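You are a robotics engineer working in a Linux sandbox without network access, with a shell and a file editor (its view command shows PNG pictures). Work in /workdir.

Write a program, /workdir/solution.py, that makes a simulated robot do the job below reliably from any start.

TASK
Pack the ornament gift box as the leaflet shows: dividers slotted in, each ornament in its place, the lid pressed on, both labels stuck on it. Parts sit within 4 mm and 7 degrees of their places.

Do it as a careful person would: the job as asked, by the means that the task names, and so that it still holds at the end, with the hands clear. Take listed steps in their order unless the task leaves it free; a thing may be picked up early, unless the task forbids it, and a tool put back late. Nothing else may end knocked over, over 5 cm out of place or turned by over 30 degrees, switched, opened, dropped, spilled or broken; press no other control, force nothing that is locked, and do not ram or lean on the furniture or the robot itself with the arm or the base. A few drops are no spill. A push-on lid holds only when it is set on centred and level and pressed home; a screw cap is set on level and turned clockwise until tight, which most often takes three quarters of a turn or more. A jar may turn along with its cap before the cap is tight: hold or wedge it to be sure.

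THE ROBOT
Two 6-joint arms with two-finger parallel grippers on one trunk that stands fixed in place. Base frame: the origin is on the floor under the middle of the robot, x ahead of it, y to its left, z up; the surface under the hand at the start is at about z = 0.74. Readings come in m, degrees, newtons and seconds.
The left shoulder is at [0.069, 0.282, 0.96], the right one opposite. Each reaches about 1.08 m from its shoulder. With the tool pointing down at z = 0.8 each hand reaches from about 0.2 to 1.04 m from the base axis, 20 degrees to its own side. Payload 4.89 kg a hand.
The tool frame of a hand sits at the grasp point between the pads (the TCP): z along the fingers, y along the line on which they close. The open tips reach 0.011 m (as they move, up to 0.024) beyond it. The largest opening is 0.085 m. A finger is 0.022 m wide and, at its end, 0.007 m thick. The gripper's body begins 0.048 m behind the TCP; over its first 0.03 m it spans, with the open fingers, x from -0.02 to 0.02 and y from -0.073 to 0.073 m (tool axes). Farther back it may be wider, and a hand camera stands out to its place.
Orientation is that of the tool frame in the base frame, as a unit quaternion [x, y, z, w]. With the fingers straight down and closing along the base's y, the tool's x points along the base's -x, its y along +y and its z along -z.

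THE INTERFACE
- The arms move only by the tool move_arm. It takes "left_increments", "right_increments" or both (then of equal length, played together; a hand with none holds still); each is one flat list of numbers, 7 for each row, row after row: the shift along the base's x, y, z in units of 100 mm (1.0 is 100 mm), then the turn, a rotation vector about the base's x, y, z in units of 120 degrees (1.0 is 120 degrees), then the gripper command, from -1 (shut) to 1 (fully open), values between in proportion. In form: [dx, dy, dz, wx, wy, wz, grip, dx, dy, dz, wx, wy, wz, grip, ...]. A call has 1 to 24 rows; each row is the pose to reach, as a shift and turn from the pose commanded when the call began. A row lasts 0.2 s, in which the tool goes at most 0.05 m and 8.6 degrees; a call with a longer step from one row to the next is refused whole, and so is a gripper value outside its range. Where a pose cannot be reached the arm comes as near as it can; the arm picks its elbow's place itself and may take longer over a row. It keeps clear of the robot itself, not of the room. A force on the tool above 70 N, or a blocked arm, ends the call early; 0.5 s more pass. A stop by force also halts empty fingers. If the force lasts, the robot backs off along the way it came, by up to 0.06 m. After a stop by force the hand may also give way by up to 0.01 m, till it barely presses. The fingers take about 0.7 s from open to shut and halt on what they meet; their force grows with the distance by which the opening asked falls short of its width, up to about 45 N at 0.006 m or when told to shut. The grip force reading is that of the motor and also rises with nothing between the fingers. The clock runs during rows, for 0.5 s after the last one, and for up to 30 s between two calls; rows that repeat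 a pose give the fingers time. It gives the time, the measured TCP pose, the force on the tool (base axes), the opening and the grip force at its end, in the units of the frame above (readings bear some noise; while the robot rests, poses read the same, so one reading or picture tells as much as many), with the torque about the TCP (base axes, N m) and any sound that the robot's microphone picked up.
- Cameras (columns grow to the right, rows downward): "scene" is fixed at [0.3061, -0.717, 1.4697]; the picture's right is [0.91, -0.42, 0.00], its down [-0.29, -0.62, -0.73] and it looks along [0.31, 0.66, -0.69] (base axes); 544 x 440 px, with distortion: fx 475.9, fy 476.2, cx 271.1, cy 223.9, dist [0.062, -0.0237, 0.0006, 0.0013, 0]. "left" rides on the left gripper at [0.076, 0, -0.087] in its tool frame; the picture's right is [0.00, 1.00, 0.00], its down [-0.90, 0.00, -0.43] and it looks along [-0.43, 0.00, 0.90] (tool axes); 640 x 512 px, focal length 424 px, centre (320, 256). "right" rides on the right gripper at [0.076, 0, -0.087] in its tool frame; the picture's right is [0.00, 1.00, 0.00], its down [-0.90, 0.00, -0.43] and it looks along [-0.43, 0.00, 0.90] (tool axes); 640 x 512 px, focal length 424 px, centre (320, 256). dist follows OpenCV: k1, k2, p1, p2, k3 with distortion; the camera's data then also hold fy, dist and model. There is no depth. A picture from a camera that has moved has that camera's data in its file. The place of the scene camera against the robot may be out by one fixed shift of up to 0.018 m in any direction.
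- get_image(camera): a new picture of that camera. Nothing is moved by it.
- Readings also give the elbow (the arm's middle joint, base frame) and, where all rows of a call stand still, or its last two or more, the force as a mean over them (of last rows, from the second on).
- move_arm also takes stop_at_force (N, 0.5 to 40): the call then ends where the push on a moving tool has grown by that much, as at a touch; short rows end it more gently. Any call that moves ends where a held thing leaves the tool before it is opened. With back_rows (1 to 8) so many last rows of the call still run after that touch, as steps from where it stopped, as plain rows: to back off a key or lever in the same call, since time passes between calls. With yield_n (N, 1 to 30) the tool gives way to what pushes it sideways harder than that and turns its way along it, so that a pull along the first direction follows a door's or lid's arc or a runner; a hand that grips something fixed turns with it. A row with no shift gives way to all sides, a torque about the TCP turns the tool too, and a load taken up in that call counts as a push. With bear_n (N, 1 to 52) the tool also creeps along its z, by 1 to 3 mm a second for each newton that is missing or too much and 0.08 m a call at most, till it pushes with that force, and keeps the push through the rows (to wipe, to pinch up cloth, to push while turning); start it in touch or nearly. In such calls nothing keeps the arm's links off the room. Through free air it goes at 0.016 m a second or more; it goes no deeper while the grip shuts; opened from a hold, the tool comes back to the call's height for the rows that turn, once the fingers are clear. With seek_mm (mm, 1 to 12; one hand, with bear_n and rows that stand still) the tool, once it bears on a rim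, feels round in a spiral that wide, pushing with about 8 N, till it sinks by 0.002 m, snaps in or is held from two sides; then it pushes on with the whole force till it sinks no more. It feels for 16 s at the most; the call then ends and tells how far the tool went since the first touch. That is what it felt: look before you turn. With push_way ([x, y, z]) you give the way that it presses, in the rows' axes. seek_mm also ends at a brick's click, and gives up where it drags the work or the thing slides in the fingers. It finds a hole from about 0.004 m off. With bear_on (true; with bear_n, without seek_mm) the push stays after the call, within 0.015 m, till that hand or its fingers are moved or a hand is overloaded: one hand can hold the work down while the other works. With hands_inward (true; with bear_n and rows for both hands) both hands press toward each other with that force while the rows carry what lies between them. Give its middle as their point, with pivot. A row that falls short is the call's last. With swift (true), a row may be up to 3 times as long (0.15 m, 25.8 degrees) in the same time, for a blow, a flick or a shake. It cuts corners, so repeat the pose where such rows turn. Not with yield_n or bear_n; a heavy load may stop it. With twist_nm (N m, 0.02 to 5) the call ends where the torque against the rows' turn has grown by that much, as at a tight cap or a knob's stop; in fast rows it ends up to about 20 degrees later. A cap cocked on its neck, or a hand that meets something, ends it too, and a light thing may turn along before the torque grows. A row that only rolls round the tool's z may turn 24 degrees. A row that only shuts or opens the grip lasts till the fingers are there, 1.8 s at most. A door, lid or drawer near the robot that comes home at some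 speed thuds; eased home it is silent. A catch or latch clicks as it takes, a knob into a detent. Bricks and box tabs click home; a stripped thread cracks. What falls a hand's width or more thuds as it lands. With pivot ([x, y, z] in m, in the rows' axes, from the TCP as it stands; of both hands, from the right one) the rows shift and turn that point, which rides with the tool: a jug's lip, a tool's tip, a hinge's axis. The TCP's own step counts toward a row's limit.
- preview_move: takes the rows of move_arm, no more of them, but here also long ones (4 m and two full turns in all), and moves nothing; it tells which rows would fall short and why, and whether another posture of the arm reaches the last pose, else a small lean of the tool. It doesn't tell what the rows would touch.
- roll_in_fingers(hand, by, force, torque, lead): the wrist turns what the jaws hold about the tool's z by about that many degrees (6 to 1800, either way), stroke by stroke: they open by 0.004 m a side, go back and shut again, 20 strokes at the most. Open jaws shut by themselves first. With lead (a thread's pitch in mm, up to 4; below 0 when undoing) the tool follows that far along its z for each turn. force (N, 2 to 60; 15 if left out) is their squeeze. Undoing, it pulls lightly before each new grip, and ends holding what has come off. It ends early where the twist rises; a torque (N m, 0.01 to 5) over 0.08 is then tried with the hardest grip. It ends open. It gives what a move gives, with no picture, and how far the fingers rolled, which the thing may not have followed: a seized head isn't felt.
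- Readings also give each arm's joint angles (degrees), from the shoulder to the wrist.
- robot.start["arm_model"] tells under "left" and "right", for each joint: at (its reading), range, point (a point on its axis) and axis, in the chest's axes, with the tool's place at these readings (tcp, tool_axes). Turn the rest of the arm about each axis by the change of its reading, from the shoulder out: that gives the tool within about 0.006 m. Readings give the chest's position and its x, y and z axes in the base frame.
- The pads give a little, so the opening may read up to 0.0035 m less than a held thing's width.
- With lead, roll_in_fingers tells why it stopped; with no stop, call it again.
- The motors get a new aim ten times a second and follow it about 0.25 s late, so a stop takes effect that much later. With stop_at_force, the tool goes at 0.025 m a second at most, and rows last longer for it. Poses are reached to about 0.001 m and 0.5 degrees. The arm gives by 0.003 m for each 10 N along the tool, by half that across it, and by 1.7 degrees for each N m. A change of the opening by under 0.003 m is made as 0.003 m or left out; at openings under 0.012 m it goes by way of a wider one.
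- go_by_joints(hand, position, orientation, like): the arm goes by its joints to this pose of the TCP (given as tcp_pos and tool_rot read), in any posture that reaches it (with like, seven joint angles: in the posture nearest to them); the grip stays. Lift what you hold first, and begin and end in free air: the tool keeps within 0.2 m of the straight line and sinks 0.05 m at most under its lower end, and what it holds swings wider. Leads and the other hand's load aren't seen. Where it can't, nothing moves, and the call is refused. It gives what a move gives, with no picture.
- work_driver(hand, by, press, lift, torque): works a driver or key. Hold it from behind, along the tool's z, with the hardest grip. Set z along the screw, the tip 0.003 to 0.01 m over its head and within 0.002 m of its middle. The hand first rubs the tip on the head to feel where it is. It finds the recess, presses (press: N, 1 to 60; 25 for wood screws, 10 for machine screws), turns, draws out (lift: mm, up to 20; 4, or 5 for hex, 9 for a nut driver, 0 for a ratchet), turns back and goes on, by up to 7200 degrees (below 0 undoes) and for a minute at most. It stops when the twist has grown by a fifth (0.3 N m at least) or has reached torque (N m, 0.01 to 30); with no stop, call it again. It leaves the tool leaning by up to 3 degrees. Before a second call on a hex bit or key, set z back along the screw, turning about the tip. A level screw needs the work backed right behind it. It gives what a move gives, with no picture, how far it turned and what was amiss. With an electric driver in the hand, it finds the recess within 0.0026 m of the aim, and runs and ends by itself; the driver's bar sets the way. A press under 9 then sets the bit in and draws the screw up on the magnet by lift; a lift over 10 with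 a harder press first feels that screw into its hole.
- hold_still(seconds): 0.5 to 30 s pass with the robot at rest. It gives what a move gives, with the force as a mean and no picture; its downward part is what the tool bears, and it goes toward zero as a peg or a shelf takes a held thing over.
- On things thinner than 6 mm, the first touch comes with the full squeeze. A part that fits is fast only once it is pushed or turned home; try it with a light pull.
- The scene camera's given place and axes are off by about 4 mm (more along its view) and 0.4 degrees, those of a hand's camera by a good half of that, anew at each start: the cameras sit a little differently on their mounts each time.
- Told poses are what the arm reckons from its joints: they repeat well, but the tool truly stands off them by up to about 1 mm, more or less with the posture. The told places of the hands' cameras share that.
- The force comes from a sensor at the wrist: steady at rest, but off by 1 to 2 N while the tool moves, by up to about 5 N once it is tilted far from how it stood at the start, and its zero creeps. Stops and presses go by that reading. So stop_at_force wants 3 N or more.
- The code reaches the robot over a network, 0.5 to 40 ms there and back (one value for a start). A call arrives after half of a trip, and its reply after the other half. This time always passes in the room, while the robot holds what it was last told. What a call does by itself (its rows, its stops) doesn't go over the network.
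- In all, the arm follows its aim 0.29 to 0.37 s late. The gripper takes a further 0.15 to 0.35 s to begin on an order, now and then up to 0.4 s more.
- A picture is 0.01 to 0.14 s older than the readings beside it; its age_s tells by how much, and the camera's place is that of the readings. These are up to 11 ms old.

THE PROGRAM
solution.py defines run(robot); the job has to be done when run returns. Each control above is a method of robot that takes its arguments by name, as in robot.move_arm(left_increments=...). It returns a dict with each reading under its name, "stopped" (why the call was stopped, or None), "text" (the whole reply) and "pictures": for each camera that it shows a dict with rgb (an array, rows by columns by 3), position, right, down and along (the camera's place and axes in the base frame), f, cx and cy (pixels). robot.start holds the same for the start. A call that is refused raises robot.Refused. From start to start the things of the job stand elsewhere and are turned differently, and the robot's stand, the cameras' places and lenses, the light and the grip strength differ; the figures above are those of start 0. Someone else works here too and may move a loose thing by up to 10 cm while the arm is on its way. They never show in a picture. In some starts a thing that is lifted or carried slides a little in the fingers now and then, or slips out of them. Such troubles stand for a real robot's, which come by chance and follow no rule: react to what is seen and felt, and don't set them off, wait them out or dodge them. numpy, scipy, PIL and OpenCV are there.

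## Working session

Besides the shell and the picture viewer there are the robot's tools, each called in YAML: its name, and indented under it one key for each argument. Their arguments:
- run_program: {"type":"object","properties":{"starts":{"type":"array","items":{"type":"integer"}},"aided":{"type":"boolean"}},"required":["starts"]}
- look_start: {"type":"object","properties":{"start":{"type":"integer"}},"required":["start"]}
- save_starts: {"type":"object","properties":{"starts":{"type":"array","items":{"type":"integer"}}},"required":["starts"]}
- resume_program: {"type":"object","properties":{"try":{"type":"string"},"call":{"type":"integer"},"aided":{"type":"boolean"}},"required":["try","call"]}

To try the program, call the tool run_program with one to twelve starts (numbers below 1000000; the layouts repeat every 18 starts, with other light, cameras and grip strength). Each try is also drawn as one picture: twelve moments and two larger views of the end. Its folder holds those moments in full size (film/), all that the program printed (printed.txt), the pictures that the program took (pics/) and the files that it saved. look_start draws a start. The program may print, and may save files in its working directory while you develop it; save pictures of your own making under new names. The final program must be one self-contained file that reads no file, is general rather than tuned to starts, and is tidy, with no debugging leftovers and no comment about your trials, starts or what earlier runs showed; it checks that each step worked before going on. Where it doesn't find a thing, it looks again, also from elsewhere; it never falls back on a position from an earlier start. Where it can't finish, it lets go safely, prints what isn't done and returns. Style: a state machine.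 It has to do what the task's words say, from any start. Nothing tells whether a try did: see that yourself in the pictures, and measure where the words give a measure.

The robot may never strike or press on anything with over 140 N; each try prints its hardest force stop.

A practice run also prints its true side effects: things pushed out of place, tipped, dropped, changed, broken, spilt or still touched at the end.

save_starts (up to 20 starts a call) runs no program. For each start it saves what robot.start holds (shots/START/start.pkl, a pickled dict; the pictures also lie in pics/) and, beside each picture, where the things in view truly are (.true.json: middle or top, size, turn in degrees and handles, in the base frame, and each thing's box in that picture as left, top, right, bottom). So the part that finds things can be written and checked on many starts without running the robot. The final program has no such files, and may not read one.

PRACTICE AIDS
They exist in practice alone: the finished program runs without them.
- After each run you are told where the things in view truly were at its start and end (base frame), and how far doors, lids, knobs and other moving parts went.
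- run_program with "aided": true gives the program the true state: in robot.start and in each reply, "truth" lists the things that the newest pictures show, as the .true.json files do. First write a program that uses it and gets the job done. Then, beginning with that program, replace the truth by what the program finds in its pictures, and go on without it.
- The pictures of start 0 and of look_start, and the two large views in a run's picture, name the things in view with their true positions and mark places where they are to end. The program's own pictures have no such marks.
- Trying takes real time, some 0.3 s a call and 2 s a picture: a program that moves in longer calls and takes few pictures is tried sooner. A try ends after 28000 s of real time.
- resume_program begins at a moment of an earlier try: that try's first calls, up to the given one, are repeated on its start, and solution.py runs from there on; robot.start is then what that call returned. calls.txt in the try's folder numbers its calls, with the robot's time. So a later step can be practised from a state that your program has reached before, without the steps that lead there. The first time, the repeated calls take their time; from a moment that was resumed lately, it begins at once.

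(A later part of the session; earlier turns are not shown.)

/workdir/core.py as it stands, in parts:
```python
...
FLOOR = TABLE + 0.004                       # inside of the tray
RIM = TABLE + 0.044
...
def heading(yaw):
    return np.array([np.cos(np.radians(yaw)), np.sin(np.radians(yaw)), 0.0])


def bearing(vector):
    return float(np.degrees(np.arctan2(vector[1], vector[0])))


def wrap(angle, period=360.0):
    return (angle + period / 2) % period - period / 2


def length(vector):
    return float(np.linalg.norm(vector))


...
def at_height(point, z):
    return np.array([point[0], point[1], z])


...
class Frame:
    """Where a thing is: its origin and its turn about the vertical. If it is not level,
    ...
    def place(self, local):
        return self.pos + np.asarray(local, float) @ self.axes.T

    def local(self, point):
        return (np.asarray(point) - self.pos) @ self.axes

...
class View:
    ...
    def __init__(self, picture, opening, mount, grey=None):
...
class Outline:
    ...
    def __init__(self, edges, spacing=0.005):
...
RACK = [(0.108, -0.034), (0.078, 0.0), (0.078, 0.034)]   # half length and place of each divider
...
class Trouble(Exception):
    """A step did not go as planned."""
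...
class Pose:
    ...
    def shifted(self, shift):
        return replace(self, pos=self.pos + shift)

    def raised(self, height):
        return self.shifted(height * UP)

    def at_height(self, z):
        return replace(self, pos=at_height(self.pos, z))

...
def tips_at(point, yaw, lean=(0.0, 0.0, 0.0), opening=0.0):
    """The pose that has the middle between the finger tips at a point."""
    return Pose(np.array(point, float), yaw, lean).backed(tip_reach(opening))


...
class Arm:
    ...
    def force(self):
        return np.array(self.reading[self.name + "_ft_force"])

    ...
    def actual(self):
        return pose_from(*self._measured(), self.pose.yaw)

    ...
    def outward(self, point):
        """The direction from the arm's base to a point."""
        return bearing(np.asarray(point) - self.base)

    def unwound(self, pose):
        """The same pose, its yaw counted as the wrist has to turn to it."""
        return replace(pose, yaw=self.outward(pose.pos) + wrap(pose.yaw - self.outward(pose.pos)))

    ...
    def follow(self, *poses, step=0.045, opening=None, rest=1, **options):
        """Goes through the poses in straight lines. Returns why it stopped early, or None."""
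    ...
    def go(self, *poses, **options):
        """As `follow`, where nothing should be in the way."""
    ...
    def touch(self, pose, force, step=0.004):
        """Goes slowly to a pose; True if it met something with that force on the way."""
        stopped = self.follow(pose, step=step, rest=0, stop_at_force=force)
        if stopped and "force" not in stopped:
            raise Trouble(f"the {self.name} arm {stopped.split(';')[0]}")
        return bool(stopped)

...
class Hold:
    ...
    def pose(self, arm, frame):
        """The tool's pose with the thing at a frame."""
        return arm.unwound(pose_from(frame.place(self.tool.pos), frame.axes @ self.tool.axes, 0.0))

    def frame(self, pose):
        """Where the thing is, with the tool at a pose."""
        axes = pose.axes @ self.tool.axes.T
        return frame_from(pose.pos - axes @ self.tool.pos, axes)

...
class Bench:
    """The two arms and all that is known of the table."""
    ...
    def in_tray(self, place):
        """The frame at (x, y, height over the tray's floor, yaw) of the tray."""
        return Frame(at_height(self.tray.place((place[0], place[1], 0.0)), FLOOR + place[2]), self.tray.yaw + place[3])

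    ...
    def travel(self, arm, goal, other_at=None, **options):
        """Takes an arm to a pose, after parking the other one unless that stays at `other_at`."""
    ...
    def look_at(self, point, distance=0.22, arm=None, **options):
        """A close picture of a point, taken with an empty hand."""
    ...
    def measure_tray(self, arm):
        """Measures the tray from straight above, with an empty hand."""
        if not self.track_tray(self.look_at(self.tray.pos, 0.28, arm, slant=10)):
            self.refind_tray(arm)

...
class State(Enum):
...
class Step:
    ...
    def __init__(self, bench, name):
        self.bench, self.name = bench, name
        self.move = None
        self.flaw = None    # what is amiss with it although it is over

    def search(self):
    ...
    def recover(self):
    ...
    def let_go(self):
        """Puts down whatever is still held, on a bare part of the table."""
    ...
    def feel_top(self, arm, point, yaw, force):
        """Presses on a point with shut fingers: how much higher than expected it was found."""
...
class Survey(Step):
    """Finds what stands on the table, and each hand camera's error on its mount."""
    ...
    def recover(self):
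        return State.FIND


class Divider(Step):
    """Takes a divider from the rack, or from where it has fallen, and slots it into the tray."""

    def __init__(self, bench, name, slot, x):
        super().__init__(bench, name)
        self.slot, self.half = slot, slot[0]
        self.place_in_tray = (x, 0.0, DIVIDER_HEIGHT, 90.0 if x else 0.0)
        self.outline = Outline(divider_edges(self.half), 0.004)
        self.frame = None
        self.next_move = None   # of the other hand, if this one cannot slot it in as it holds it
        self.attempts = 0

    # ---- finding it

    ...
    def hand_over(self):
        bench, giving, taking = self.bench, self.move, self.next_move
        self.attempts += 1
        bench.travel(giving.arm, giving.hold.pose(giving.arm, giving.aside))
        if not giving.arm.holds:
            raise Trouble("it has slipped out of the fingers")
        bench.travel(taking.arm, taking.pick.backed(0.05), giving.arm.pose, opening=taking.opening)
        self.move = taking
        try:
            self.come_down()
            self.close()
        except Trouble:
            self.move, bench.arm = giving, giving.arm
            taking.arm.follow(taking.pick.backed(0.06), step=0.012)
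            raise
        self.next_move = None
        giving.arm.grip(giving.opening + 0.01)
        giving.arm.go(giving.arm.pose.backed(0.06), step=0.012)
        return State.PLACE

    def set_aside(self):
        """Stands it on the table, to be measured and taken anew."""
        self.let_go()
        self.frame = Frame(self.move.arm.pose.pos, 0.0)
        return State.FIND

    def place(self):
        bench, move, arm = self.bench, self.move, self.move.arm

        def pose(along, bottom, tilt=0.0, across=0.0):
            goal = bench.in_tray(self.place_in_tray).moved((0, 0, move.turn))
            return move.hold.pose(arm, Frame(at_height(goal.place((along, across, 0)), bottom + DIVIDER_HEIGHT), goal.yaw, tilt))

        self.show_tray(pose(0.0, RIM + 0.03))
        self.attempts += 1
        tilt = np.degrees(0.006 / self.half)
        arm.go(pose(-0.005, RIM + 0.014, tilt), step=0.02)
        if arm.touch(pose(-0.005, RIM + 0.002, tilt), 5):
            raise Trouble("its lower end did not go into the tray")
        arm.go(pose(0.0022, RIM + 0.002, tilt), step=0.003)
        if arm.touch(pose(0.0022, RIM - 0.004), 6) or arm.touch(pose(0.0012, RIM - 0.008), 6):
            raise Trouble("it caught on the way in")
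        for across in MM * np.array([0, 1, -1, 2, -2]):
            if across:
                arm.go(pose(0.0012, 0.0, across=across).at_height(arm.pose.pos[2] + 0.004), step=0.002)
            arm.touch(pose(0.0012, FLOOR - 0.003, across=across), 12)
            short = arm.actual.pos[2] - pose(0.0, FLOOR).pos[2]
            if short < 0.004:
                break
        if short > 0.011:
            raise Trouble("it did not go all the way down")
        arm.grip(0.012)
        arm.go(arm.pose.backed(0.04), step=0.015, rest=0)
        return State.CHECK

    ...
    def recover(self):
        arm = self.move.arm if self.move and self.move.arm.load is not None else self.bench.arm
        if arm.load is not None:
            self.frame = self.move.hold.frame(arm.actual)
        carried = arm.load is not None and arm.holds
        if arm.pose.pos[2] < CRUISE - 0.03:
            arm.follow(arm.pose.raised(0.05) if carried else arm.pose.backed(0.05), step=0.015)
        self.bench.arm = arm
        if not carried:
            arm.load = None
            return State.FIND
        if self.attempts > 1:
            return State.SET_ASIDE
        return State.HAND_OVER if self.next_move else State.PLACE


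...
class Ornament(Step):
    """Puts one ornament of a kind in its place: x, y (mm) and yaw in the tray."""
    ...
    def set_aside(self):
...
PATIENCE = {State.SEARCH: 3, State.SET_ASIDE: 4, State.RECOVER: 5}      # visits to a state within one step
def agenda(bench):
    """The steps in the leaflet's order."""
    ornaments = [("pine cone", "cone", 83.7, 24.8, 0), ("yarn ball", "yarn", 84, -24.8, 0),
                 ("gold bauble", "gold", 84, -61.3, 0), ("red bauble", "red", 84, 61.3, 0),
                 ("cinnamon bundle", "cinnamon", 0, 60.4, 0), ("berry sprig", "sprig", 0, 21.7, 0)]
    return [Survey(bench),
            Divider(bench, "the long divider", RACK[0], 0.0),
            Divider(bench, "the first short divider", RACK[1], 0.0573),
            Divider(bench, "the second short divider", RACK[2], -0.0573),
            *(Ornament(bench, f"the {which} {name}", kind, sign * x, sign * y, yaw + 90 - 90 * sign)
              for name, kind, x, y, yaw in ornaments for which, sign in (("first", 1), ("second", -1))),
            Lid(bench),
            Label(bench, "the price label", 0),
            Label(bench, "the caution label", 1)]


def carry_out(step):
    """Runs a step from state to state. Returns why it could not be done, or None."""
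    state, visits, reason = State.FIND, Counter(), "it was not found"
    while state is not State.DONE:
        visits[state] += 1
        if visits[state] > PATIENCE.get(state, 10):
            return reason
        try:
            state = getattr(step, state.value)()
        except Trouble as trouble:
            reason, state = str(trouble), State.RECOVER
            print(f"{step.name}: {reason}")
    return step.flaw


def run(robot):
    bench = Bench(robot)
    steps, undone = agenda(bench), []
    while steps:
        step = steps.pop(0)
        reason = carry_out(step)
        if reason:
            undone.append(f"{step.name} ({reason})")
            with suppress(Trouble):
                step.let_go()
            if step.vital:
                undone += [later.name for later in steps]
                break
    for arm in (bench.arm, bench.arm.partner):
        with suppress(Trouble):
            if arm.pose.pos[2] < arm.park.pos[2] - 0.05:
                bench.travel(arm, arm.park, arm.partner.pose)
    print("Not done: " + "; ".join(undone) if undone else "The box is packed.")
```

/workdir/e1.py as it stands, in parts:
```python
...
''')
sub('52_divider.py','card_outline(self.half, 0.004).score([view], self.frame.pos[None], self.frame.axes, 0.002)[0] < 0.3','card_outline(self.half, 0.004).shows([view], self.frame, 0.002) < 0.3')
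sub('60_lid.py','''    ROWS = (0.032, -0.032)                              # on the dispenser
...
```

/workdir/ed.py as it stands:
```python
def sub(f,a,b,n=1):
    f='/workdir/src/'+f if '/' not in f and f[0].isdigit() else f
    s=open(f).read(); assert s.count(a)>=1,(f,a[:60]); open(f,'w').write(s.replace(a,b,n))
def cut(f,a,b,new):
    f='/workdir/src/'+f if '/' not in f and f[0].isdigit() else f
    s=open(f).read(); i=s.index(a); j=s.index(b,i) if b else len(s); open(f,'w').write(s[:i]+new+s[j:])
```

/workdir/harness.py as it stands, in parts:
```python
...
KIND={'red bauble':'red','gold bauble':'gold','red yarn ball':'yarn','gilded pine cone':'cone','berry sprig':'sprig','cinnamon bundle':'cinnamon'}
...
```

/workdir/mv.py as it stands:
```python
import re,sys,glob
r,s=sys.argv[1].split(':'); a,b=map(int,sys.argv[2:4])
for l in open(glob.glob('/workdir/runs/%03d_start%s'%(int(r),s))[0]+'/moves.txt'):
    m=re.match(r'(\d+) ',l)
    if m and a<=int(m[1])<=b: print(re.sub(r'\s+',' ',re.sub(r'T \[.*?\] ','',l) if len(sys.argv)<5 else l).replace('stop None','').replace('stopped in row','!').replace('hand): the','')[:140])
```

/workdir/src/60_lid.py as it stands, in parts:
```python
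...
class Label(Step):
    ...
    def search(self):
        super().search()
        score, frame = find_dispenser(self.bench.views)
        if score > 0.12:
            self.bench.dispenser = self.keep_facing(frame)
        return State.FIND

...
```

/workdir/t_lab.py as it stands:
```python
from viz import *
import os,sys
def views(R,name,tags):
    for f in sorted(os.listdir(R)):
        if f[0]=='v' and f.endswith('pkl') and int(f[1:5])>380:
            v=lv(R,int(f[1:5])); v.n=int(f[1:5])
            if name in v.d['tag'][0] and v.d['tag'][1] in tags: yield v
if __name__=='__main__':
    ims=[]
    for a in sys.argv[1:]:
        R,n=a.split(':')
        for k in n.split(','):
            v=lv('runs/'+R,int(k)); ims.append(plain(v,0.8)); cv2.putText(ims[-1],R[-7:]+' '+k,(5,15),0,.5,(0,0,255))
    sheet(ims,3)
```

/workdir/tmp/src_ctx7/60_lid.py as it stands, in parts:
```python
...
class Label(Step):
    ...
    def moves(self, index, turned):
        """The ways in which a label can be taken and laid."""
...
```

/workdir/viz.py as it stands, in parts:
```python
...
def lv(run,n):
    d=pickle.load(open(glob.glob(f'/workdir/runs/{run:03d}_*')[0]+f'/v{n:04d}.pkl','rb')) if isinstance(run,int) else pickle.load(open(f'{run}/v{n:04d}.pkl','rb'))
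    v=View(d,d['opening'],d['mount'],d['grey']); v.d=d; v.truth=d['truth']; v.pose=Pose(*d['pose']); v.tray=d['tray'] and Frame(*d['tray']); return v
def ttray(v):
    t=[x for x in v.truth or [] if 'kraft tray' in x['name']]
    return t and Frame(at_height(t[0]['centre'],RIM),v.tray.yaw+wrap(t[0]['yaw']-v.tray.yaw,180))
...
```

```bash
cd /workdir && ls runs/062_start30/v0*.pkl | head -40 | xargs -n1 basename | tr '\n' ' '; python3 mv.py 62:30 83 147; python3 - <<'EOF'
from viz import *
import glob
for f in sorted(glob.glob('runs/062_start30/v0[012]*.pkl')):
    n=int(f[-8:-4]); 
    if n<50 or n>230: continue
    v=lv('runs/062_start30',n); T=ttray(v)
    print(n,[(x['name'][:5],(T.local(x['centre'])*1000).round(1).tolist(),x['tilt']) for x in v.truth if 'divider' in x['name'] and T and length(T.local(x['centre']))<.13])
EOF
```

```text
v0004.pkl v0007.pkl v0009.pkl v0012.pkl v0014.pkl v0016.pkl v0019.pkl v0021.pkl v0024.pkl v0026.pkl v0029.pkl v0031.pkl v0034.pkl v0036.pkl v0038.pkl v0040.pkl v0043.pkl v0052.pkl v0054.pkl v0065.pkl v0073.pkl v0076.pkl v0084.pkl v0101.pkl v0122.pkl v0124.pkl v0126.pkl v0128.pkl v0131.pkl v0139.pkl v0149.pkl v0157.pkl v0159.pkl v0168.pkl v0170.pkl v0172.pkl v0174.pkl v0176.pkl v0196.pkl v0206.pkl 83 r t179 [581.9 -16.5 855.8] F [ 0. -0.1 0.1] w 2.9 rows 11  
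85 r t180 [576.5 -16.6 837.7] F [-0.4 -0.4 -0.3] w 2.9 rows 2  
86 r t181 [576.8 -16.5 827. ] F [-0.9 -0.2 2.5] w 2.9 rows 4 stop 5 
87 r t183 [584.2 -17.5 826.4] F [-0.8 -0.7 2.2] w 2.9 rows 4  
88 r t184 [583.5 -17.2 824.2] F [ 1. -0.3 6.1] w 2.9 rows 2 stop 6 
89 r t185 [582.9 -17. 820.6] F [ 1.4 -1.1 6.5] w 3.3 rows 2 stop 6 
90 r t186 [583. -17.2 804.6] F [ 0.2 -0.2 1.9] w 2.9 rows 9 stop 12 ! 6 (right  force on the tool changed 
91 r t188 [583.1 -16.3 808.6] F [ 0.4 0.1 -0.2] w 2.9 rows 4  
92 r t189 [583. -16.1 800.8] F [0.7 0.1 1.7] w 2.9 rows 7 stop 12 ! 5 (right  force on the tool changed 
93 r t191 [582.1 -18.1 804.1] F [ 0.5 0.4 -0.6] w 2.9 rows 4  
94 r t192 [582.6 -17.4 800.7] F [ 0.7 -0.1 1.2] w 2.9 rows 6 stop 12 ! 4 (right  force on the tool changed 
95 r t194 [583.1 -15.7 803.8] F [-0.1 -0.4 -0.2] w 2.9 rows 4  
96 r t195 [583. -15.5 800.5] F [0. 0.3 1.3] w 2.9 rows 6 stop 12 ! 4 (right  force on the tool changed 
97 r t196 [582.5 -18.8 804.3] F [0.6 0.3 0. ] w 2.9 rows 4  
98 r t198 [582.3 -18.9 800.8] F [ 0.7 -0.2 0.9] w 2.9 rows 6 stop 12 ! 4 (right  force on the tool changed 
99 r t199 [582.2 -19.3 850.1] F [ 0.3 -0.1 -0.2] w 2.9 rows 5  
100 r t201 [581.1 -17.3 855.8] F [0.3 0.3 0.2] w 2.9 rows 5  
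102 r t202 [577.7 -18.3 837.6] F [ 0.2 -0.3 -0.2] w 2.9 rows 2  
103 r t204 [577.7 -18.4 825.7] F [0. 0.1 0.1] w 2.9 rows 4 stop 5 
104 r t205 [585.2 -19.5 826. ] F [-0.1 -0.2 0. ] w 2.9 rows 4  
105 r t206 [584.7 -19.3 822.1] F [ 0.3 -0.2 -0.1] w 2.9 rows 2 stop 6 
106 r t207 [583.9 -19.2 817.5] F [-0.3 -0.3 0. ] w 2.9 rows 2 stop 6 
107 r t209 [583.6 -19. 800.6] F [-0.1 0.1 1.7] w 2.9 rows 9 stop 12 ! 7 (right  force on the tool changed 
108 r t210 [584. -18.1 804.4] F [ 0.2 0.1 -0.1] w 2.9 rows 4  
109 r t212 [584. -17.8 800.6] F [-0.1 -0.1 1.5] w 3.3 rows 6 stop 12 ! 4 (right  force on the tool changed 
110 r t213 [583.1 -20. 804.9] F [ 0.2 0. -0.2] w 3.3 rows 4  
111 r t214 [583.4 -19.5 801. ] F [-0.4 0.5 2. ] w 3.3 rows 6 stop 12 ! 4 (right  force on the tool changed 
112 r t216 [584.1 -17.2 804.4] F [ 0.1 -0.2 -0.5] w 3.3 rows 4  
113 r t217 [584. -16.8 800.9] F [0.4 0.2 0.8] w 3.3 rows 6 stop 12 ! 4 (right  force on the tool changed 
114 r t219 [583.7 -21. 804.5] F [-0.1 0.3 0. ] w 3.3 rows 4  
115 r t220 [583.6 -20.9 800.8] F [0.2 0. 1.5] w 3.3 rows 6 stop 12 ! 5 (right  force on the tool changed 
116 r t222 [583.4 -20.9 850.4] F [0.4 0.3 0.1] w 3.3 rows 5  
117 r t224 [372.4 -39.9 879.4] F [0.3 0.2 0.2] w 3.3 rows 8  
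118 r t229 [373. -39.5 795.2] F [-0.2 -0.1 0.5] w 2.9 rows 22 stop 4 ! 22 (right  force on the tool change 
119 r t230 [373. -39.5 795.2] F [ 0.1 0. -0.1] w 12.8 rows 2  
120 r t232 [372.5 -39.8 845.7] F [ 0.3 -0.4 0. ] w 12.8 rows 6  
121 r t235 [336.7 10.3 962.3] F [ 0.3 -0.1 0.3] w 85.1 rows 11  
123 r t238 [316.2 -13.6 962.3] F [0.1 0.3 0.2] w 85.1 rows 9  
125 r t242 [347.3 -95.9 962. ] F [0.2 0. 0.2] w 85.1 rows 17  
127 r t245 [429.1 -65.3 961.9] F [ 0. -0.3 0.7] w 85.1 rows 16  
129 r t258 [371.7 -39.9 883.9] F [0.1 0. 0. ] w 85.1 rows 22  
130 r t259 [369. -38.7 832. ] F [ 0.3 -0.1 0.7] w 85.1 rows 5  
132 r t261 [369. -38.7 832. ] F [0.5 0.1 0.8] w 18.5 rows 2  
133 r t262 [369.1 -38.5 816.9] F [0.3 0.3 0.7] w 18.5 rows 1  
134 r t264 [369.5 -38.6 781.9] F [0.1 0.2 0.4] w 18.5 rows 9 stop 6 
135 r t266 [369.5 -38.6 781.9] F [-0.1 0.2 0.3] w 2.9 rows 2  
136 r t267 [369.5 -38.6 781.9] F [0.1 0.2 0.3] w 2.9 rows 2  
137 r t269 [368.9 -39.2 842.2] F [0.4 0.1 0. ] w 2.9 rows 5  
138 r t271 [584.4 -18.6 856.2] F [0.4 0.3 0.9] w 2.9 rows 9  
140 r t272 [579.9 -17.6 838.5] F [ 0.2 -0.2 0.5] w 2.9 rows 2  
141 r t274 [579.8 -17.6 826.3] F [ 0. -0.3 0.4] w 2.9 rows 4 stop 5 
142 r t275 [586.7 -19. 826.1] F [-0.2 -0.1 0.1] w 2.9 rows 4  
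143 r t276 [586.4 -18.8 822.7] F [0. 0.3 0.2] w 2.9 rows 2 stop 6 
144 r t277 [585.4 -18.4 818.6] F [ 0.4 -0.1 0.4] w 2.9 rows 2 stop 6 
145 r t280 [585.7 -18.4 788.5] F [0.9 0.3 1.9] w 2.9 rows 9 stop 12 ! 9 (right  force on the tool changed 
146 r t281 [585.6 -18.4 788.4] F [0.2 0.1 0.3] w 12.1 rows 2  
147 r t282 [585.5 -18.5 828.2] F [ 0.4 -0.2 0.1] w 12.1 rows 3  
52 [('long ', [0.9, 1.1, 48.0], 0)]
54 [('long ', [-49.5, 0.1, 48.0], 0)]
65 [('long ', [0.0, 0.0, -22.0], 0)]
73 [('long ', [0.0, 0.0, -22.0], 0)]
76 [('long ', [0.0, 0.0, -22.0], 0)]
84 [('long ', [0.0, 0.0, -22.0], 0), ('short', [57.6, 0.0, 44.0], 4)]
101 [('long ', [1.8, 1.3, 30.0], 2), ('short', [59.1, 3.3, 53.0], 15)]
122 [('long ', [0.9, 29.4, -39.0], 90)]
124 [('long ', [0.9, 29.4, -39.0], 90)]
126 [('long ', [0.9, 29.4, -39.0], 90)]
128 [('long ', [0.9, 29.4, -39.0], 90)]
131 [('long ', [0.9, 29.4, -39.0], 90)]
139 [('long ', [0.9, 29.4, -39.0], 90), ('short', [57.7, -1.0, 49.0], 0)]
149 [('long ', [0.9, 29.4, -39.0], 90), ('short', [57.7, -1.0, -19.0], 2)]
157 [('long ', [0.9, 29.4, -39.0], 90), ('short', [57.7, -1.0, -19.0], 2)]
159 [('long ', [0.9, 29.4, -39.0], 90), ('short', [57.7, -1.0, -19.0], 2)]
168 [('long ', [0.9, 29.4, -39.0], 90), ('short', [57.7, -1.0, -19.0], 2)]
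170 [('long ', [0.9, 29.4, -39.0], 90), ('short', [57.7, -1.0, -19.0], 2)]
172 [('long ', [0.9, 29.4, -39.0], 90), ('short', [57.7, -1.0, -19.0], 2)]
174 [('long ', [0.9, 29.4, -39.0], 90), ('short', [57.7, -1.0, -19.0], 2)]
176 [('long ', [0.9, 29.4, -39.0], 90), ('short', [57.7, -1.0, -19.0], 2)]
196 [('long ', [0.9, 29.4, -39.0], 90), ('short', [57.7, -1.0, -19.0], 2), ('short', [-56.6, 0.1, 48.0], 0)]
206 [('long ', [0.9, 29.4, -39.0], 90), ('short', [57.6, 0.0, -19.0], 2), ('short', [-56.4, -0.9, -19.0], 2)]
214 [('long ', [0.9, 29.4, -39.0], 90), ('short', [57.6, 0.0, -19.0], 2), ('short', [-56.4, -0.9, -19.0], 2)]
216 [('long ', [0.9, 29.4, -39.0], 90), ('short', [57.6, 0.0, -19.0], 2), ('short', [-56.4, -0.9, -19.0], 2)]
225 [('long ', [0.9, 29.4, -39.0], 90), ('short', [57.6, 0.0, -19.0], 2), ('short', [-56.4, -0.9, -19.0], 2)]
```

```bash
cd /workdir && cat src/27_ornaments.py && sed -n '1,/^class Step/p' src/50_steps.py
```

```text
# ------------------------------------------------------------------ seeing ornaments

@dataclass
class Shape:
    """An ornament as a body of revolution about its own x, lying on its side."""
    colour: str
    profile: list          # (place along x, radius) in millimetres
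    rest: float            # height of its middle over what it lies on
    rough: bool = None     # tells it from the other round thing of its colour
    gaps: float = 0.0      # size of the gaps between its coloured parts

    @cached_property
    def points(self):
        angles = np.radians(np.arange(0, 360, 10))
        return MM * np.array([(s, r * np.cos(a), r * np.sin(a)) for s, r in self.profile for a in angles])

    @property
    def half(self):
        return self.points.max(0)


def ball(radius):
    return [(radius * np.cos(a), radius * np.sin(a)) for a in np.radians(np.arange(0, 181, 10))]


SHAPES = {
    "red": Shape("red", ball(17.5), 0.0175, False),
    "gold": Shape("gold", ball(17.5), 0.0175, False),
    "yarn": Shape("red", ball(16.5), 0.016, True),
    "cone": Shape("gold", [(-19.5, 6), (-14.5, 13), (-6.5, 15.5), (1.5, 14), (10.5, 9), (17.5, 2)], 0.0148, True, 0.008),
    "cinnamon": Shape("brown", [(-50, 13), (50, 13)], 0.012, gaps=0.011),
    "sprig": Shape("green", [(-48, 5), (-36, 12), (0, 14), (28, 13), (40, 5)], 0.014, gaps=0.007),
    "bow": Shape("red", ball(22.5), 0.04, True, 0.006),
}
BERRIES = MM * np.array([(-19.3, 3.4, 11), (-1.5, 4.2, 11), (5.1, -7.3, 11), (17.8, 3.2, 11), (24.3, 3.5, 11)])
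BAUBLES = ("red", "gold")
BALLS = BAUBLES + ("yarn",)


@dataclass(eq=False)
class Thing:
    kind: str
    frame: Frame
    blur: float = 1.0      # the less, the better it was seen

    def extent(self):
        """Points round its outline."""
        half = SHAPES[self.kind].half
        return self.frame.place(corners((-half[0], 0, half[0]), (-half[1], half[1]), (0.0,)))


def disc(size):
    return cv2.getStructuringElement(cv2.MORPH_ELLIPSE, (int(size) | 1,) * 2)


def solid(view, shape, point):
    """The mask of a shape's colour, with its gaps filled as is right for a thing at that point."""
    mask = view.colours[shape.colour].astype(np.uint8)
    if shape.colour == "brown":
        mask = cv2.morphologyEx(mask, cv2.MORPH_OPEN, disc(0.003 * view.scale(point)))
    return cv2.morphologyEx(mask, cv2.MORPH_CLOSE, disc(max(shape.gaps, 0.002) * view.scale(point)))


def is_rough(view, point):
    """Whether a round thing shows dark gaps all over."""
    offsets = 0.011 * view.scale(point) * np.dstack(np.meshgrid(*[span(1, 0.05)] * 2))
    patch = cv2.GaussianBlur(np.log(view.sample(view.rgb[..., 0], view.project(point) + offsets) + 10), (0, 0), 1)
    return np.median(cv2.morphologyEx(patch, cv2.MORPH_BLACKHAT, disc(9))) > 0.01


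def stencil(shape, yaw, cell):
    """A kernel that gives the share of a shape that is coloured, less half that of its surround."""
    offsets = span(shape.half[0] + 0.012, cell)
    local = np.dstack([*np.meshgrid(offsets, offsets, indexing="ij"), np.zeros((len(offsets),) * 2)]) @ spin(yaw)
    places, radii = MM * np.array(sorted(shape.profile)).T
    inside = np.abs(local[..., 1]) < np.interp(local[..., 0], places, radii, left=-1, right=-1) - MM
    margin, around = (cv2.dilate(inside.astype(np.uint8), disc(2 * w / cell)) > 0 for w in (0.005, 0.01))
    around &= ~margin
    return (inside / inside.sum() - 0.5 * around / around.sum()).astype(np.float32)


def spot_ornaments(view, level=TABLE + 0.017, cell=0.002):
    """All that looks like an ornament in a picture, the plainest first."""
    rows, columns = view.clear.shape
    covered = view.on_level(corners((0, columns), (0, rows), (0,))[:, :2], level)
    low, high = np.maximum(covered.min(0)[:2], (0.15, -0.75)), np.minimum(covered.max(0)[:2], (1.3, 0.8))
    xs, ys = np.arange(low[0], high[0], cell), np.arange(low[1], high[1], cell)
    grid = np.dstack([*np.meshgrid(xs, ys, indexing="ij"), np.full((len(xs), len(ys)), level)])
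    pixels = view.project(grid)
    seen, found = view.lookup(view.clear, pixels), []
    for kind, shape in SHAPES.items():
        mask = solid(view, shape, view.on_level(view.centre, level)).astype(np.float32)
        plan = view.sample(mask, pixels) * seen
        yaws = np.arange(0, 180, 7.5) if shape.half[0] > 0.03 else [0.0]
        scores = np.array([cv2.filter2D(plan, -1, stencil(shape, yaw, cell)) for yaw in yaws])
        best = scores.max(0)
        for i, j in np.argwhere((best > 0.5) & (best == cv2.dilate(best, disc(0.02 / cell)))):
            if shape.rough is None or shape.rough == is_rough(view, grid[i, j]):
                found.append((best[i, j], Thing(kind, Frame(grid[i, j], float(yaws[scores[:, i, j].argmax()])))))
    things = []
    for score, thing in sorted(found, key=lambda f: -f[0]):
        if all((np.abs(t.frame.local(thing.frame.pos)) > SHAPES[t.kind].half + 0.006).any() for t in things):
            thing.blur = length(view.pos - thing.frame.pos) + (not view.sees(thing.extent()).all())
            things.append(thing)
    return things


def depth_outside(mask):
    """For each pixel, how far it lies outside the mask; negative inside."""
    outside, inside = (cv2.distanceTransform(m, cv2.DIST_L2, cv2.DIST_MASK_PRECISE) for m in (1 - mask, mask))
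    return cv2.GaussianBlur(np.where(mask > 0, 0.5 - inside, outside - 0.5), (0, 0), 1)


def silhouette(view, points, count=90):
    """Points at even steps along the outline that a convex body shows."""
    pixels = view.project(points)
    ring = cv2.convexHull(pixels.astype(np.float32), returnPoints=False)[:, 0]
    ring = np.r_[ring, ring[0]]
    run = np.r_[0, np.cumsum(np.linalg.norm(np.diff(pixels[ring], axis=0), axis=1))]
    steps = np.linspace(0, run[-1], count, endpoint=False)
    return np.column_stack([np.interp(steps, run, values) for values in points[ring].T])


def fit_ornament(views, kind, frame, yaw_play=50.0, z_play=1.0):
    """Fits an ornament's silhouette: the share of it that agrees, and its frame.
    The plays tell by how many degrees and millimetres the given frame may be out."""
    shape, start, change = SHAPES[kind], frame, np.zeros(5)
    maps = [depth_outside(solid(view, shape, frame.pos)) / (MM * view.scale(frame.pos)) for view in views]
    stiffness = np.repeat([0.02, 0.02, 1 / yaw_play, 1 / z_play, 2.0], 8) / 8 ** 0.5
    for loss, scale in (("soft_l1", 2.0), ("soft_l1", 1.0), ("cauchy", 1.0), ("cauchy", 1.0)):
        rims = [silhouette(view, frame.place(shape.points)) for view in views]
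        rims = [frame.local(rim[view.sees(rim)]) for view, rim in zip(views, rims)]

        def errors(x):
            parts = [map_coordinates(m, v.project(start.moved(x[:4]).place(rim)).T[::-1], order=1, mode="nearest") - x[4]
                     for v, m, rim in zip(views, maps, rims)]
            return np.concatenate(parts + [stiffness * np.repeat(x, 8)])

        result = least_squares(errors, change, loss=loss, f_scale=scale, ftol=1e-3)
        change, frame = result.x, start.moved(result.x[:4])
    misses = np.abs(result.fun[:-len(stiffness)])
    core = frame.place(0.6 * shape.points)
    filled = np.mean(np.concatenate([v.lookup(m, v.project(core[v.sees(core)])) < 0 for v, m in zip(views, maps)] + [[0]]))
    return filled * (misses < 1 + shape.gaps / 0.005).sum() / max(len(misses), 30), frame


def match_berries(views, frame):
    """The share of a sprig's berries that show where they should, and the frame in which they do."""
    maps = [cv2.GaussianBlur(v.colours["red"].astype(np.float32), (0, 0), 0.0015 * v.scale(frame.pos)) for v in views]
    best = (0.0, frame)
    for reach, step, yaws in ((0.012, 0.0015, np.r_[span(12, 3), 180 + span(12, 3)]), (0.002, 0.0005, span(3, 0.5))):
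        heights = span(reach / 3, step) if len(views) > 1 else (0.0,)
        spots = best[1].pos + corners(span(reach, step), span(reach, step), heights)
        for yaw in best[1].yaw + yaws:
            berries = spots[:, None] + BERRIES @ spin(yaw).T
            score = np.mean([v.sample(m, v.project(berries)).mean(1) for v, m in zip(views, maps)], 0)
            if score.max() > best[0]:
                best = (float(score.max()), Frame(spots[score.argmax()], float(yaw)))
    return best


def sphere_points(count=3000):
    heights, angles = np.linspace(-1, 1, count), np.arange(count) * np.pi * (3 - 5 ** 0.5)
    return np.column_stack([np.sqrt(1 - heights ** 2) * wave(angles) for wave in (np.cos, np.sin)] + [heights])


def squareness(view, centre, ways):
    """The cosine between some directions from a point and that to the camera."""
    return ways @ (view.pos - centre) / length(view.pos - centre)


def find_cap(view, kind, centre):
    """The direction from a bauble's middle to its cap; None unless the cap shows in front of the ball."""
    ways = sphere_points()
    ways = ways[squareness(view, centre, ways) > 0.45]
    bare = view.colours["silver"] & ~view.colours[SHAPES[kind].colour]
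    spot = disc(0.0085 * view.scale(centre)).astype(np.float32)
    shares = cv2.filter2D(bare.astype(np.float32), -1, spot / spot.sum())
    score = view.lookup(shares, view.project(centre + 0.019 * ways))
    score *= view.lookup(bare, view.project(centre + 0.0175 * ways))
    if score.max() < 0.55:
        return None
    way = ways[score > score.max() - 0.05].mean(0)
    return way / length(way)


def find_low_cap(views, centre):
    """The score and direction of a cap on the underside, where it stands out light against the ball's shadow."""
    ways = sphere_points()
    ways = ways[(ways[:, 2] > -0.68) & (ways[:, 2] < -0.4)]
    score = -0.1 * (ways[:, 2] + 0.65)
    for view in views:
        sight = (view.pos - centre) / length(view.pos - centre)
        radial = ways - np.outer(ways @ sight, sight)
        radial /= np.linalg.norm(radial, axis=1, keepdims=True)

        def lightness(radius, angles):
            points = [centre + radius * radial @ turn(angle * sight) for angle in angles]
            return np.log(view.sample(view.smooth, view.project(points)).mean(-1) + 10)

        cap = lightness(0.0192, span(8, 4))
        beside = np.minimum(*lightness(0.0192, (-21, 21)))
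        bump = np.minimum(cap - lightness(0.023, span(8, 4)), cap - beside).clip(0, 0.3).mean(0)
        score += (bump - 0.02) * np.interp(np.abs(ways @ sight - 0.1), (0.4, 0.65), (1, 0))
    return score.max(), ways[score.argmax()]


# ------------------------------------------------------------------ the steps of the job

class State(Enum):
    FIND = "find"           # measure the part from close by
    SEARCH = "search"       # look over the whole table again
    PICK = "pick"
    SET_ASIDE = "set_aside"  # put it down where it can be taken in a better way
    HAND_OVER = "hand_over"
    PLACE = "place"
    CHECK = "check"
    CORRECT = "correct"
    RECOVER = "recover"
    DONE = "done"


@dataclass
class Move:
    """How a part is to be taken and held; with `aside`, it goes there instead of to its place."""
    arm: Arm
    pick: Pose
    opening: float
    hold: Hold
    aside: Frame = None
    turn: float = 0.0       # of a part that fits both ways round


class Step:
```

```bash
cd /workdir && python3 t_lab.py 062_start28:410,427,457 && sed -n '/^class Frame/,/^def corners/p' src/10_geometry.py | head -70
```

```text
class Frame:
    """Where a thing is: its origin and its turn about the vertical. If it is not level,
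    `pitch` lowers its +x end and `roll` turns it about its x."""
    pos: np.ndarray
    yaw: float
    pitch: float = 0.0
    roll: float = 0.0

    @cached_property
    def axes(self):
        return Rotation.from_euler("ZYX", [self.yaw, self.pitch, self.roll], degrees=True).as_matrix()

    def place(self, local):
        return self.pos + np.asarray(local, float) @ self.axes.T

    def local(self, point):
        return (np.asarray(point) - self.pos) @ self.axes

    def moved(self, change):
        """Changed by (dx, dy, dyaw[, dz, dpitch, droll]), in millimetres and degrees."""
        dx, dy, dyaw, dz, dpitch, droll = np.r_[change, np.zeros(6 - len(change))]
        return Frame(self.pos + MM * np.array([dx, dy, dz]), self.yaw + dyaw, self.pitch + dpitch, self.roll + droll)


def frame_from(pos, axes):
    return Frame(np.array(pos, float), *Rotation.from_matrix(axes).as_euler("ZYX", degrees=True))


def tip_reach(opening):
    """How far the finger tips stand out beyond the TCP."""
    return float(np.interp(opening, [0.0, 0.02, 0.035, 0.05, 0.065, 0.085],
                           [0.024, 0.0238, 0.0227, 0.0207, 0.0176, 0.011]))


def corners(xs, ys, zs):
```

View /workdir/tmp/a.png

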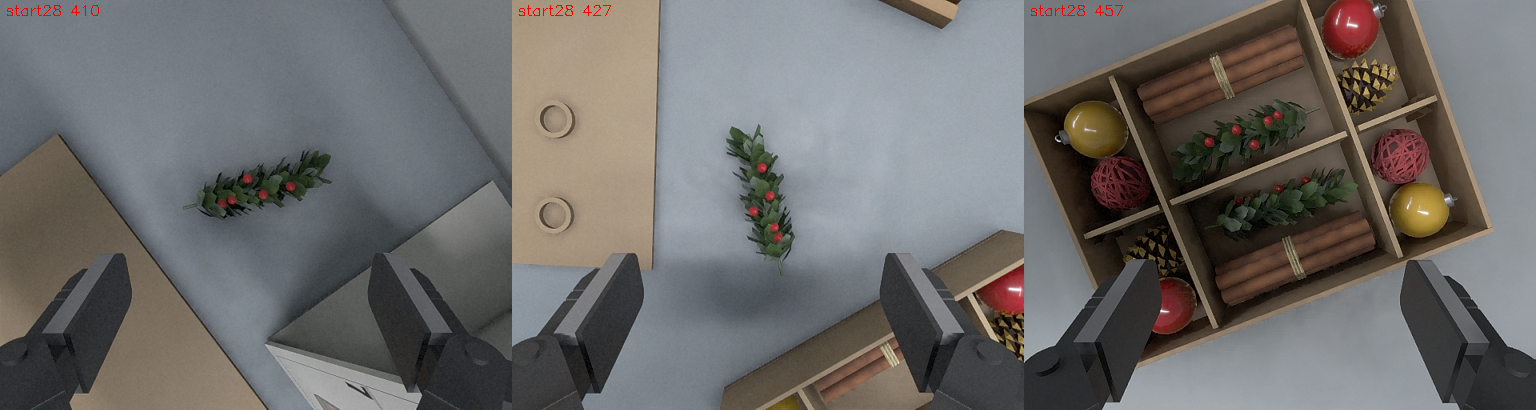

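```bash
cd /workdir; python3 - <<'EOF'
import glob,re,numpy as np
np.set_printoptions(precision=1,suppress=True)
rows=[]
for f in sorted(glob.glob('runs/0[56]*/moves.txt')):
    L=open(f).read().splitlines(); tag=''
    for i,l in enumerate(L):
        if l.startswith('--'): tag=l
        if 'divider place' in tag and 'stop 5' in l and i+4<len(L) and 'stop 12' in L[i+4]:
            F=[float(re.search(r'F \[(.*?)\]',x)[1].split()[2]) for x in L[i-1:i+4]]
            z=[float(re.search(r'\[(.*?)\]',x)[1].split()[2]) for x in L[i+3:i+5]]
            n=sum('stop 12' in x for x in L[i+4:i+14])
            rows.append((f[5:-10],tag[7:17],np.array(F[1:])-F[0],z[0]-z[1],n))
a=np.array([r[2] for r in rows]); print(len(a),np.percentile(a,[50,90,97],axis=0))
for r in rows:
    if r[2].max()>1.1 or r[4]>1: print(*r)
print(np.percentile([r[3] for r in rows],[5,25,50,75,95]))
EOF
```

```text
46 [[0.2 0.  0.1 0.1]
 [0.7 0.4 0.6 0.8]
 [0.9 0.8 0.9 1. ]]
062_start30 first shor [2.8 2.5 6.4 6.8] 16.0 5
062_start30 first shor [0.3 0.2 0.1 0.2] 16.899999999999977 5
[29.4 31.7 32.2 32.5 32.8]
```

```bash
cd /workdir && sed -n '/^class Survey/,$p' src/50_steps.py; sed -n '/^def card_outline/,/^def [a-z_]*(/p' src/28_fallen.py | head -12; grep -n "def " src/25_outline.py src/20_view.py src/28_fallen.py src/26_fixtures.py; sed -n '/^def divider_edges/,/^$/p' src/26_fixtures.py; sed -n '1,22p' src/10_geometry.py
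```

```text
class Survey(Step):
    """Finds what stands on the table, and each hand camera's error on its mount."""

    def __init__(self, bench):
        super().__init__(bench, "looking over the table")
        self.views = []

    def find(self):
        bench = self.bench
        bench.survey()
        self.views += bench.views
        tray_score, tray = find_tray(self.views)
        leaflet_score, leaflet = find_leaflet(self.views)
        dispenser_score, dispenser = find_dispenser(self.views)
        rack_score, rack = find_rack(self.views, RACK, tray) if tray else (0.0, None)
        if tray_score < 0.25 or min(leaflet_score, dispenser_score, rack_score) < 0.11:
            return State.FIND
        bench.tray, bench.leaflet, bench.dispenser, bench.rack = tray, leaflet, dispenser, rack
        bench.left_wall = find_left_wall(self.views)
        for view in bench.views:
            bench.note(view)
        return State.CHECK

    def check(self):
        bench = self.bench
        for arm in bench.arms.values():
            views = []
            for side, height in ((-80, 0.19), (-80, 0.06), (80, 0.06), (80, 0.19)):
                yaw = arm.outward(bench.tray.pos) + side
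                bench.travel(arm, Pose(bench.tray.pos + height * UP - 0.03 * heading(yaw), yaw), opening=OPEN, rest=2)
                views.append(arm.look())
            shares, frames = zip(*(fit_at_any_depth(view, TRAY_FINE, bench.tray) for view in views))
            mount, frame, error = calibrate(views, TRAY_FINE, frames)
            if min(shares) < 0.55 or error > 0.5 or length(mount[:3]) > 15:
                bench.refind_tray(arm)
                return State.CHECK
            arm.mount, bench.tray = mount, frame
        Lid(bench).measure()
        return State.DONE

    def recover(self):
        return State.FIND
def card_outline(half, spacing):
    """A divider, from the middle of its top edge; its short ends count as much as its long sides."""
    edges = box_edges(np.array([half, 0.0015, DIVIDER_HEIGHT / 2]), -DIVIDER_HEIGHT / 2 * UP)
    return Creases(edges + [e for e in edges if e.start[0] == e.end[0]] * 2, spacing)


def slot_outline(half):
src/25_outline.py:23:    def __init__(self, edges, spacing=0.005):
src/25_outline.py:32:    def in_view(self, view, spots, axes):
src/25_outline.py:41:    def contrast(self, colours_at, width, scale):
src/25_outline.py:46:    def score(self, views, spots, axes, step):
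src/25_outline.py:58:    def shows(self, views, frame, step):
src/25_outline.py:65:    def contrast(self, colours_at, width, scale):
src/25_outline.py:73:    def contrast(self, colours_at, width, scale):
src/25_outline.py:78:def sides(half_x, half_y, z, middle=(0.0, 0.0)):
src/25_outline.py:85:def span(half, step):
src/25_outline.py:90:def search_outline(views, outline, spots, yaws, step, handicap=0.0):
src/25_outline.py:100:def home_in(views, outline, frame, reach, yaw_reach, finest=0.0006):
src/25_outline.py:115:def measure_edges(view, outline, frame, window=2.5):
src/25_outline.py:131:def misfit(view, outline, frame, measured):
src/25_outline.py:136:def fit_outline(views, outline, frame, free=3, both_ways=False):
src/25_outline.py:143:        def errors(change):
src/25_outline.py:157:def fit_at_any_depth(view, outline, frame):
src/25_outline.py:165:def calibrate(views, outline, frames):
src/25_outline.py:171:        def errors(x):
src/20_view.py:7:    def __init__(self, picture, opening, mount, grey=None):
src/20_view.py:19:    def remount(self, mount):
src/20_view.py:24:    def _beside_fingers(self, opening):
src/20_view.py:39:    def project(self, points):
src/20_view.py:43:    def rays(self, pixels):
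src/20_view.py:48:    def on_level(self, pixels, z):
src/20_view.py:52:    def lookup(self, image, pixels):
src/20_view.py:58:    def sees(self, points):
src/20_view.py:61:    def sample(self, image, pixels):
src/20_view.py:68:    def scale(self, point):
src/20_view.py:73:    def colours(self):
src/20_view.py:88:def table_grey(views):
src/28_fallen.py:5:def rolled(frame, angle):
src/28_fallen.py:11:def box_edges(half, middle):
src/28_fallen.py:21:def card_outline(half, spacing):
src/28_fallen.py:27:def slot_outline(half):
src/28_fallen.py:34:def without(view, lines):
src/28_fallen.py:43:def card_lines(view):
src/28_fallen.py:54:def lines_in_space(views, count=10):
src/28_fallen.py:81:def find_card(views, half):
src/26_fixtures.py:15:def divider_edges(half, y=0.0):
src/26_fixtures.py:25:def rack_outline(slots):
src/26_fixtures.py:53:def scan(views, outline, spots, yaws, step):
src/26_fixtures.py:59:def on_kraft(views, spots):
src/26_fixtures.py:65:def find_tray(views):
src/26_fixtures.py:70:def find_rack(views, slots, tray):
src/26_fixtures.py:76:def find_leaflet(views):
src/26_fixtures.py:81:def find_left_wall(views):
src/26_fixtures.py:87:def find_dispenser(views):
src/26_fixtures.py:107:def fit_lid(view, bow, z):
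def divider_edges(half, y=0.0):
    edges = [Edge(a, b, REDDER) for a, b, _ in sides(half, 0.0015, 0.0, (0.0, y))]
    for side in (1, -1):
        face = [(side * x, y - side * 0.0015, z) for x, z in (
            (-half, 0), (-half, -DIVIDER_HEIGHT), (-0.06, -DIVIDER_HEIGHT),
            (0.06, -DIVIDER_HEIGHT), (half, -DIVIDER_HEIGHT), (half, 0))]
        edges += [Edge(face[k], face[k + 1], WARMER, (0, -side, 0)) for k in (0, 1, 3, 4)]
    return edges

import itertools
from collections import Counter
from contextlib import suppress
from copy import copy
from dataclasses import dataclass, replace
from enum import Enum
from functools import cached_property, lru_cache

import cv2
import numpy as np
from scipy.ndimage import map_coordinates
from scipy.optimize import least_squares
from scipy.spatial.transform import Rotation

MM = 0.001
UP = np.array([0.0, 0.0, 1.0])
TABLE = 0.74
FLOOR = TABLE + 0.004                       # inside of the tray
RIM = TABLE + 0.044
DOWNWARD = np.diag([-1.0, 1.0, -1.0])       # tool axes at yaw 0
CAMERA_AT = np.array([0.076, 0.0, -0.087])  # in tool axes
CAMERA_ALONG = np.array([-0.431, 0.0, 0.902])
```

```bash
cd /workdir && cat > tmp/e2.py <<'EOF'
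from ed import *
F='52_divider.py'
sub(F,'''    def __init__(self, bench, name, slot, x):
        super().__init__(bench, name)
''','''    def __init__(self, bench, name, slot, x, crossing=None):
        super().__init__(bench, name)
        self.crossing = crossing            # the step of the divider that this one is slotted over
''')
sub(F,'''        self.attempts = 0

    # ---- finding it''','''        self.may_have_turned = False        # in the fingers, by meeting something

    # ---- finding it''')
sub(F,'''        self.attempts = 0

    def hand_over''','''        self.may_have_turned = False

    def hand_over''')
sub(F,'''        self.attempts += 1
        bench.travel(giving.arm''','''        self.may_have_turned = True
        bench.travel(giving.arm''')
cut(F,'    def set_aside(self):','    def place(self):','''    def set_aside(self):
        """Stands it on the table, to be measured and taken anew. Drawn out, it may have lifted the one it crosses."""
        self.let_go()
        self.frame = Frame(self.move.arm.pose.pos, 0.0)
        if self.crossing is None or self.crossing.stands():
            return State.FIND
        self.bench.slotted.remove((self.crossing.half, self.crossing.place_in_tray))
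        self.crossing.over = False
        return State.WAIT

''')
cut(F,'        self.attempts += 1\n        tilt','        for across in','''        self.may_have_turned = True
        tilt = np.degrees(0.006 / self.half)
        arm.go(pose(-0.005, RIM + 0.014, tilt), step=0.02)
        free = arm.force[2]
        for entry in (pose(-0.005, RIM + 0.002, tilt), pose(0.0022, RIM + 0.002, tilt),
                      pose(0.0022, RIM - 0.004), pose(0.0012, RIM - 0.008)):
            if arm.touch(entry, 6) or arm.force[2] > free + 1.5:
                raise Trouble("it caught on the way in")
''')
cut(F,'    def check(self):','    def recover(self):','''    def stands(self):
        """Whether its top edge is felt where it belongs."""
        bench = self.bench
        bench.measure_tray(bench.arm)
        self.frame, arm = bench.in_tray(self.place_in_tray), bench.arm
        yaw = arm.outward(self.frame.pos) + wrap(self.frame.yaw - arm.outward(self.frame.pos), 180)
        return all(-0.004 < self.feel_top(arm, self.frame.place((x, 0.0, 0.0)), yaw, 6) < 0.003 for x in (-0.035, 0.035))

    def check(self):
        if not self.stands():
            return State.FIND
        self.bench.slotted.append((self.half, self.place_in_tray))
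        return State.DONE

''')
sub(F,'if self.attempts > 1:','if self.may_have_turned:')
F='50_steps.py'
sub(F,'''    DONE = "done"''','''    WAIT = "wait"           # for an earlier step, which has to be done again
    DONE = "done"''')
sub(F,'''        self.flaw = None    # what is amiss with it although it is over
''','''        self.over = False
        self.flaw = None    # what is amiss with it although it is over
        self.visits = Counter()
''')
F='70_run.py'
sub(F,'''    return [Survey(bench),
            Divider(bench, "the long divider", RACK[0], 0.0),
            Divider(bench, "the first short divider", RACK[1], 0.0573),
            Divider(bench, "the second short divider", RACK[2], -0.0573),''','''    long = Divider(bench, "the long divider", RACK[0], 0.0)
    return [Survey(bench),
            long,
            Divider(bench, "the first short divider", RACK[1], 0.0573, long),
            Divider(bench, "the second short divider", RACK[2], -0.0573, long),''')
cut(F,'def carry_out(step):','    for arm in (bench.arm, bench.arm.partner):','''def carry_out(step):
    """Runs a step from state to state, until it is done, has to wait or is given up. False if it is given up."""
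    state, reason = State.FIND, "it was not found"
    while state not in (State.DONE, State.WAIT):
        step.visits[state] += 1
        if step.visits[state] > PATIENCE.get(state, 10):
            step.over, step.flaw = True, reason
            return False
        try:
            state = getattr(step, state.value)()
        except Trouble as trouble:
            reason, state = str(trouble), State.RECOVER
            print(f"{step.name}: {reason}")
    step.over = state is State.DONE
    return True


def run(robot):
    bench = Bench(robot)
    steps = agenda(bench)
    while step := next((step for step in steps if not step.over), None):
        if not carry_out(step):
            with suppress(Trouble):
                step.let_go()
            if step.vital:
                break
''')
sub(F,'''    print("Not done''','''    undone = [f"{step.name} ({step.flaw or 'not begun'})" for step in steps if step.flaw or not step.over]
    print("Not done''')
EOF
python3 tmp/e2.py && sh build.sh && grep -n "judge\|flaw" src/*.py | grep -v 70_run; python3 --version
cat > solution.py <<'EOF'
import sys; sys.path.insert(0,'/workdir')
import harness, core
from core import *
def show(st,tag):
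    b=st.bench; v=b.look_at(b.in_tray(st.place_in_tray).pos,0.22,slant=3); spy=b.arm.robot; T=harness.ttray(spy,b)
    xs=[x for x in spy.truth if harness.KIND.get(x['name']) in('sprig','cinnamon') and T.local(x['centre'])[1]<0]
    print(tag,v.call,[(x['name'][:5],(T.local(x['centre'])*1000).round(1).tolist(),round(wrap(x['yaw']-T.yaw)),x['tilt']) for x in xs],T.pos*1000,T.yaw)
    return np.array([x for x in xs if 'sprig' in x['name']][0]['centre'],float)
def stroke(st,point,way,force):
    b=st.bench; arm=b.arm
    start=arm.unwound(tips_at(point-0.008*way/length(way),arm.outward(point)+wrap(bearing(way)-arm.outward(point),180)))
    b.travel(arm,start.raised(0.02),opening=0.0,rest=3)
    print('touch',arm.touch(start.raised(-0.008),3,step=0.002),arm.force,(arm.actual.pos[2]-.024-FLOOR)*1000)
    print(arm.follow(arm.pose.shifted(way),step=0.002,bear_n=force,rest=1),arm.force,(arm.actual.pos[2]-.024-FLOOR)*1000)
    arm.pose=arm.actual; arm.go(arm.pose.raised(0.04),step=.01)
def find(st):
    b=st.bench; out=-heading(b.tray.yaw+90)
    c=show(st,'start')
    for d,f in ((.02,3),(.02,3),(.015,3)):
        stroke(st,at_height(c,FLOOR+.026),out*d,f); c=show(st,'after')
    return State.DONE
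core.Ornament.find=find
def run(robot): harness.run(robot,first=15,last=15,restore='/workdir/runs/062_start28/state15.pkl')
EOF
```

```text
src/50_steps.py:38:        self.flaw = None    # what is amiss with it although it is over
src/50_steps.py:56:    def judge(self, distance, angle):
src/50_steps.py:59:            self.flaw = f"it seems to be {distance:.0f} mm and {abs(angle):.0f} degrees off its place"
src/55_ornament.py:301:        self.judge(np.hypot(along, across), turned)
src/60_lid.py:196:        bench.lid, self.flaw = self.goal(0.0), None if self.snapped else "it did not snap home"
src/60_lid.py:405:                self.judge(length(frame.pos - goal.pos) / MM, wrap(frame.yaw - goal.yaw))
Python 3.13.15
```

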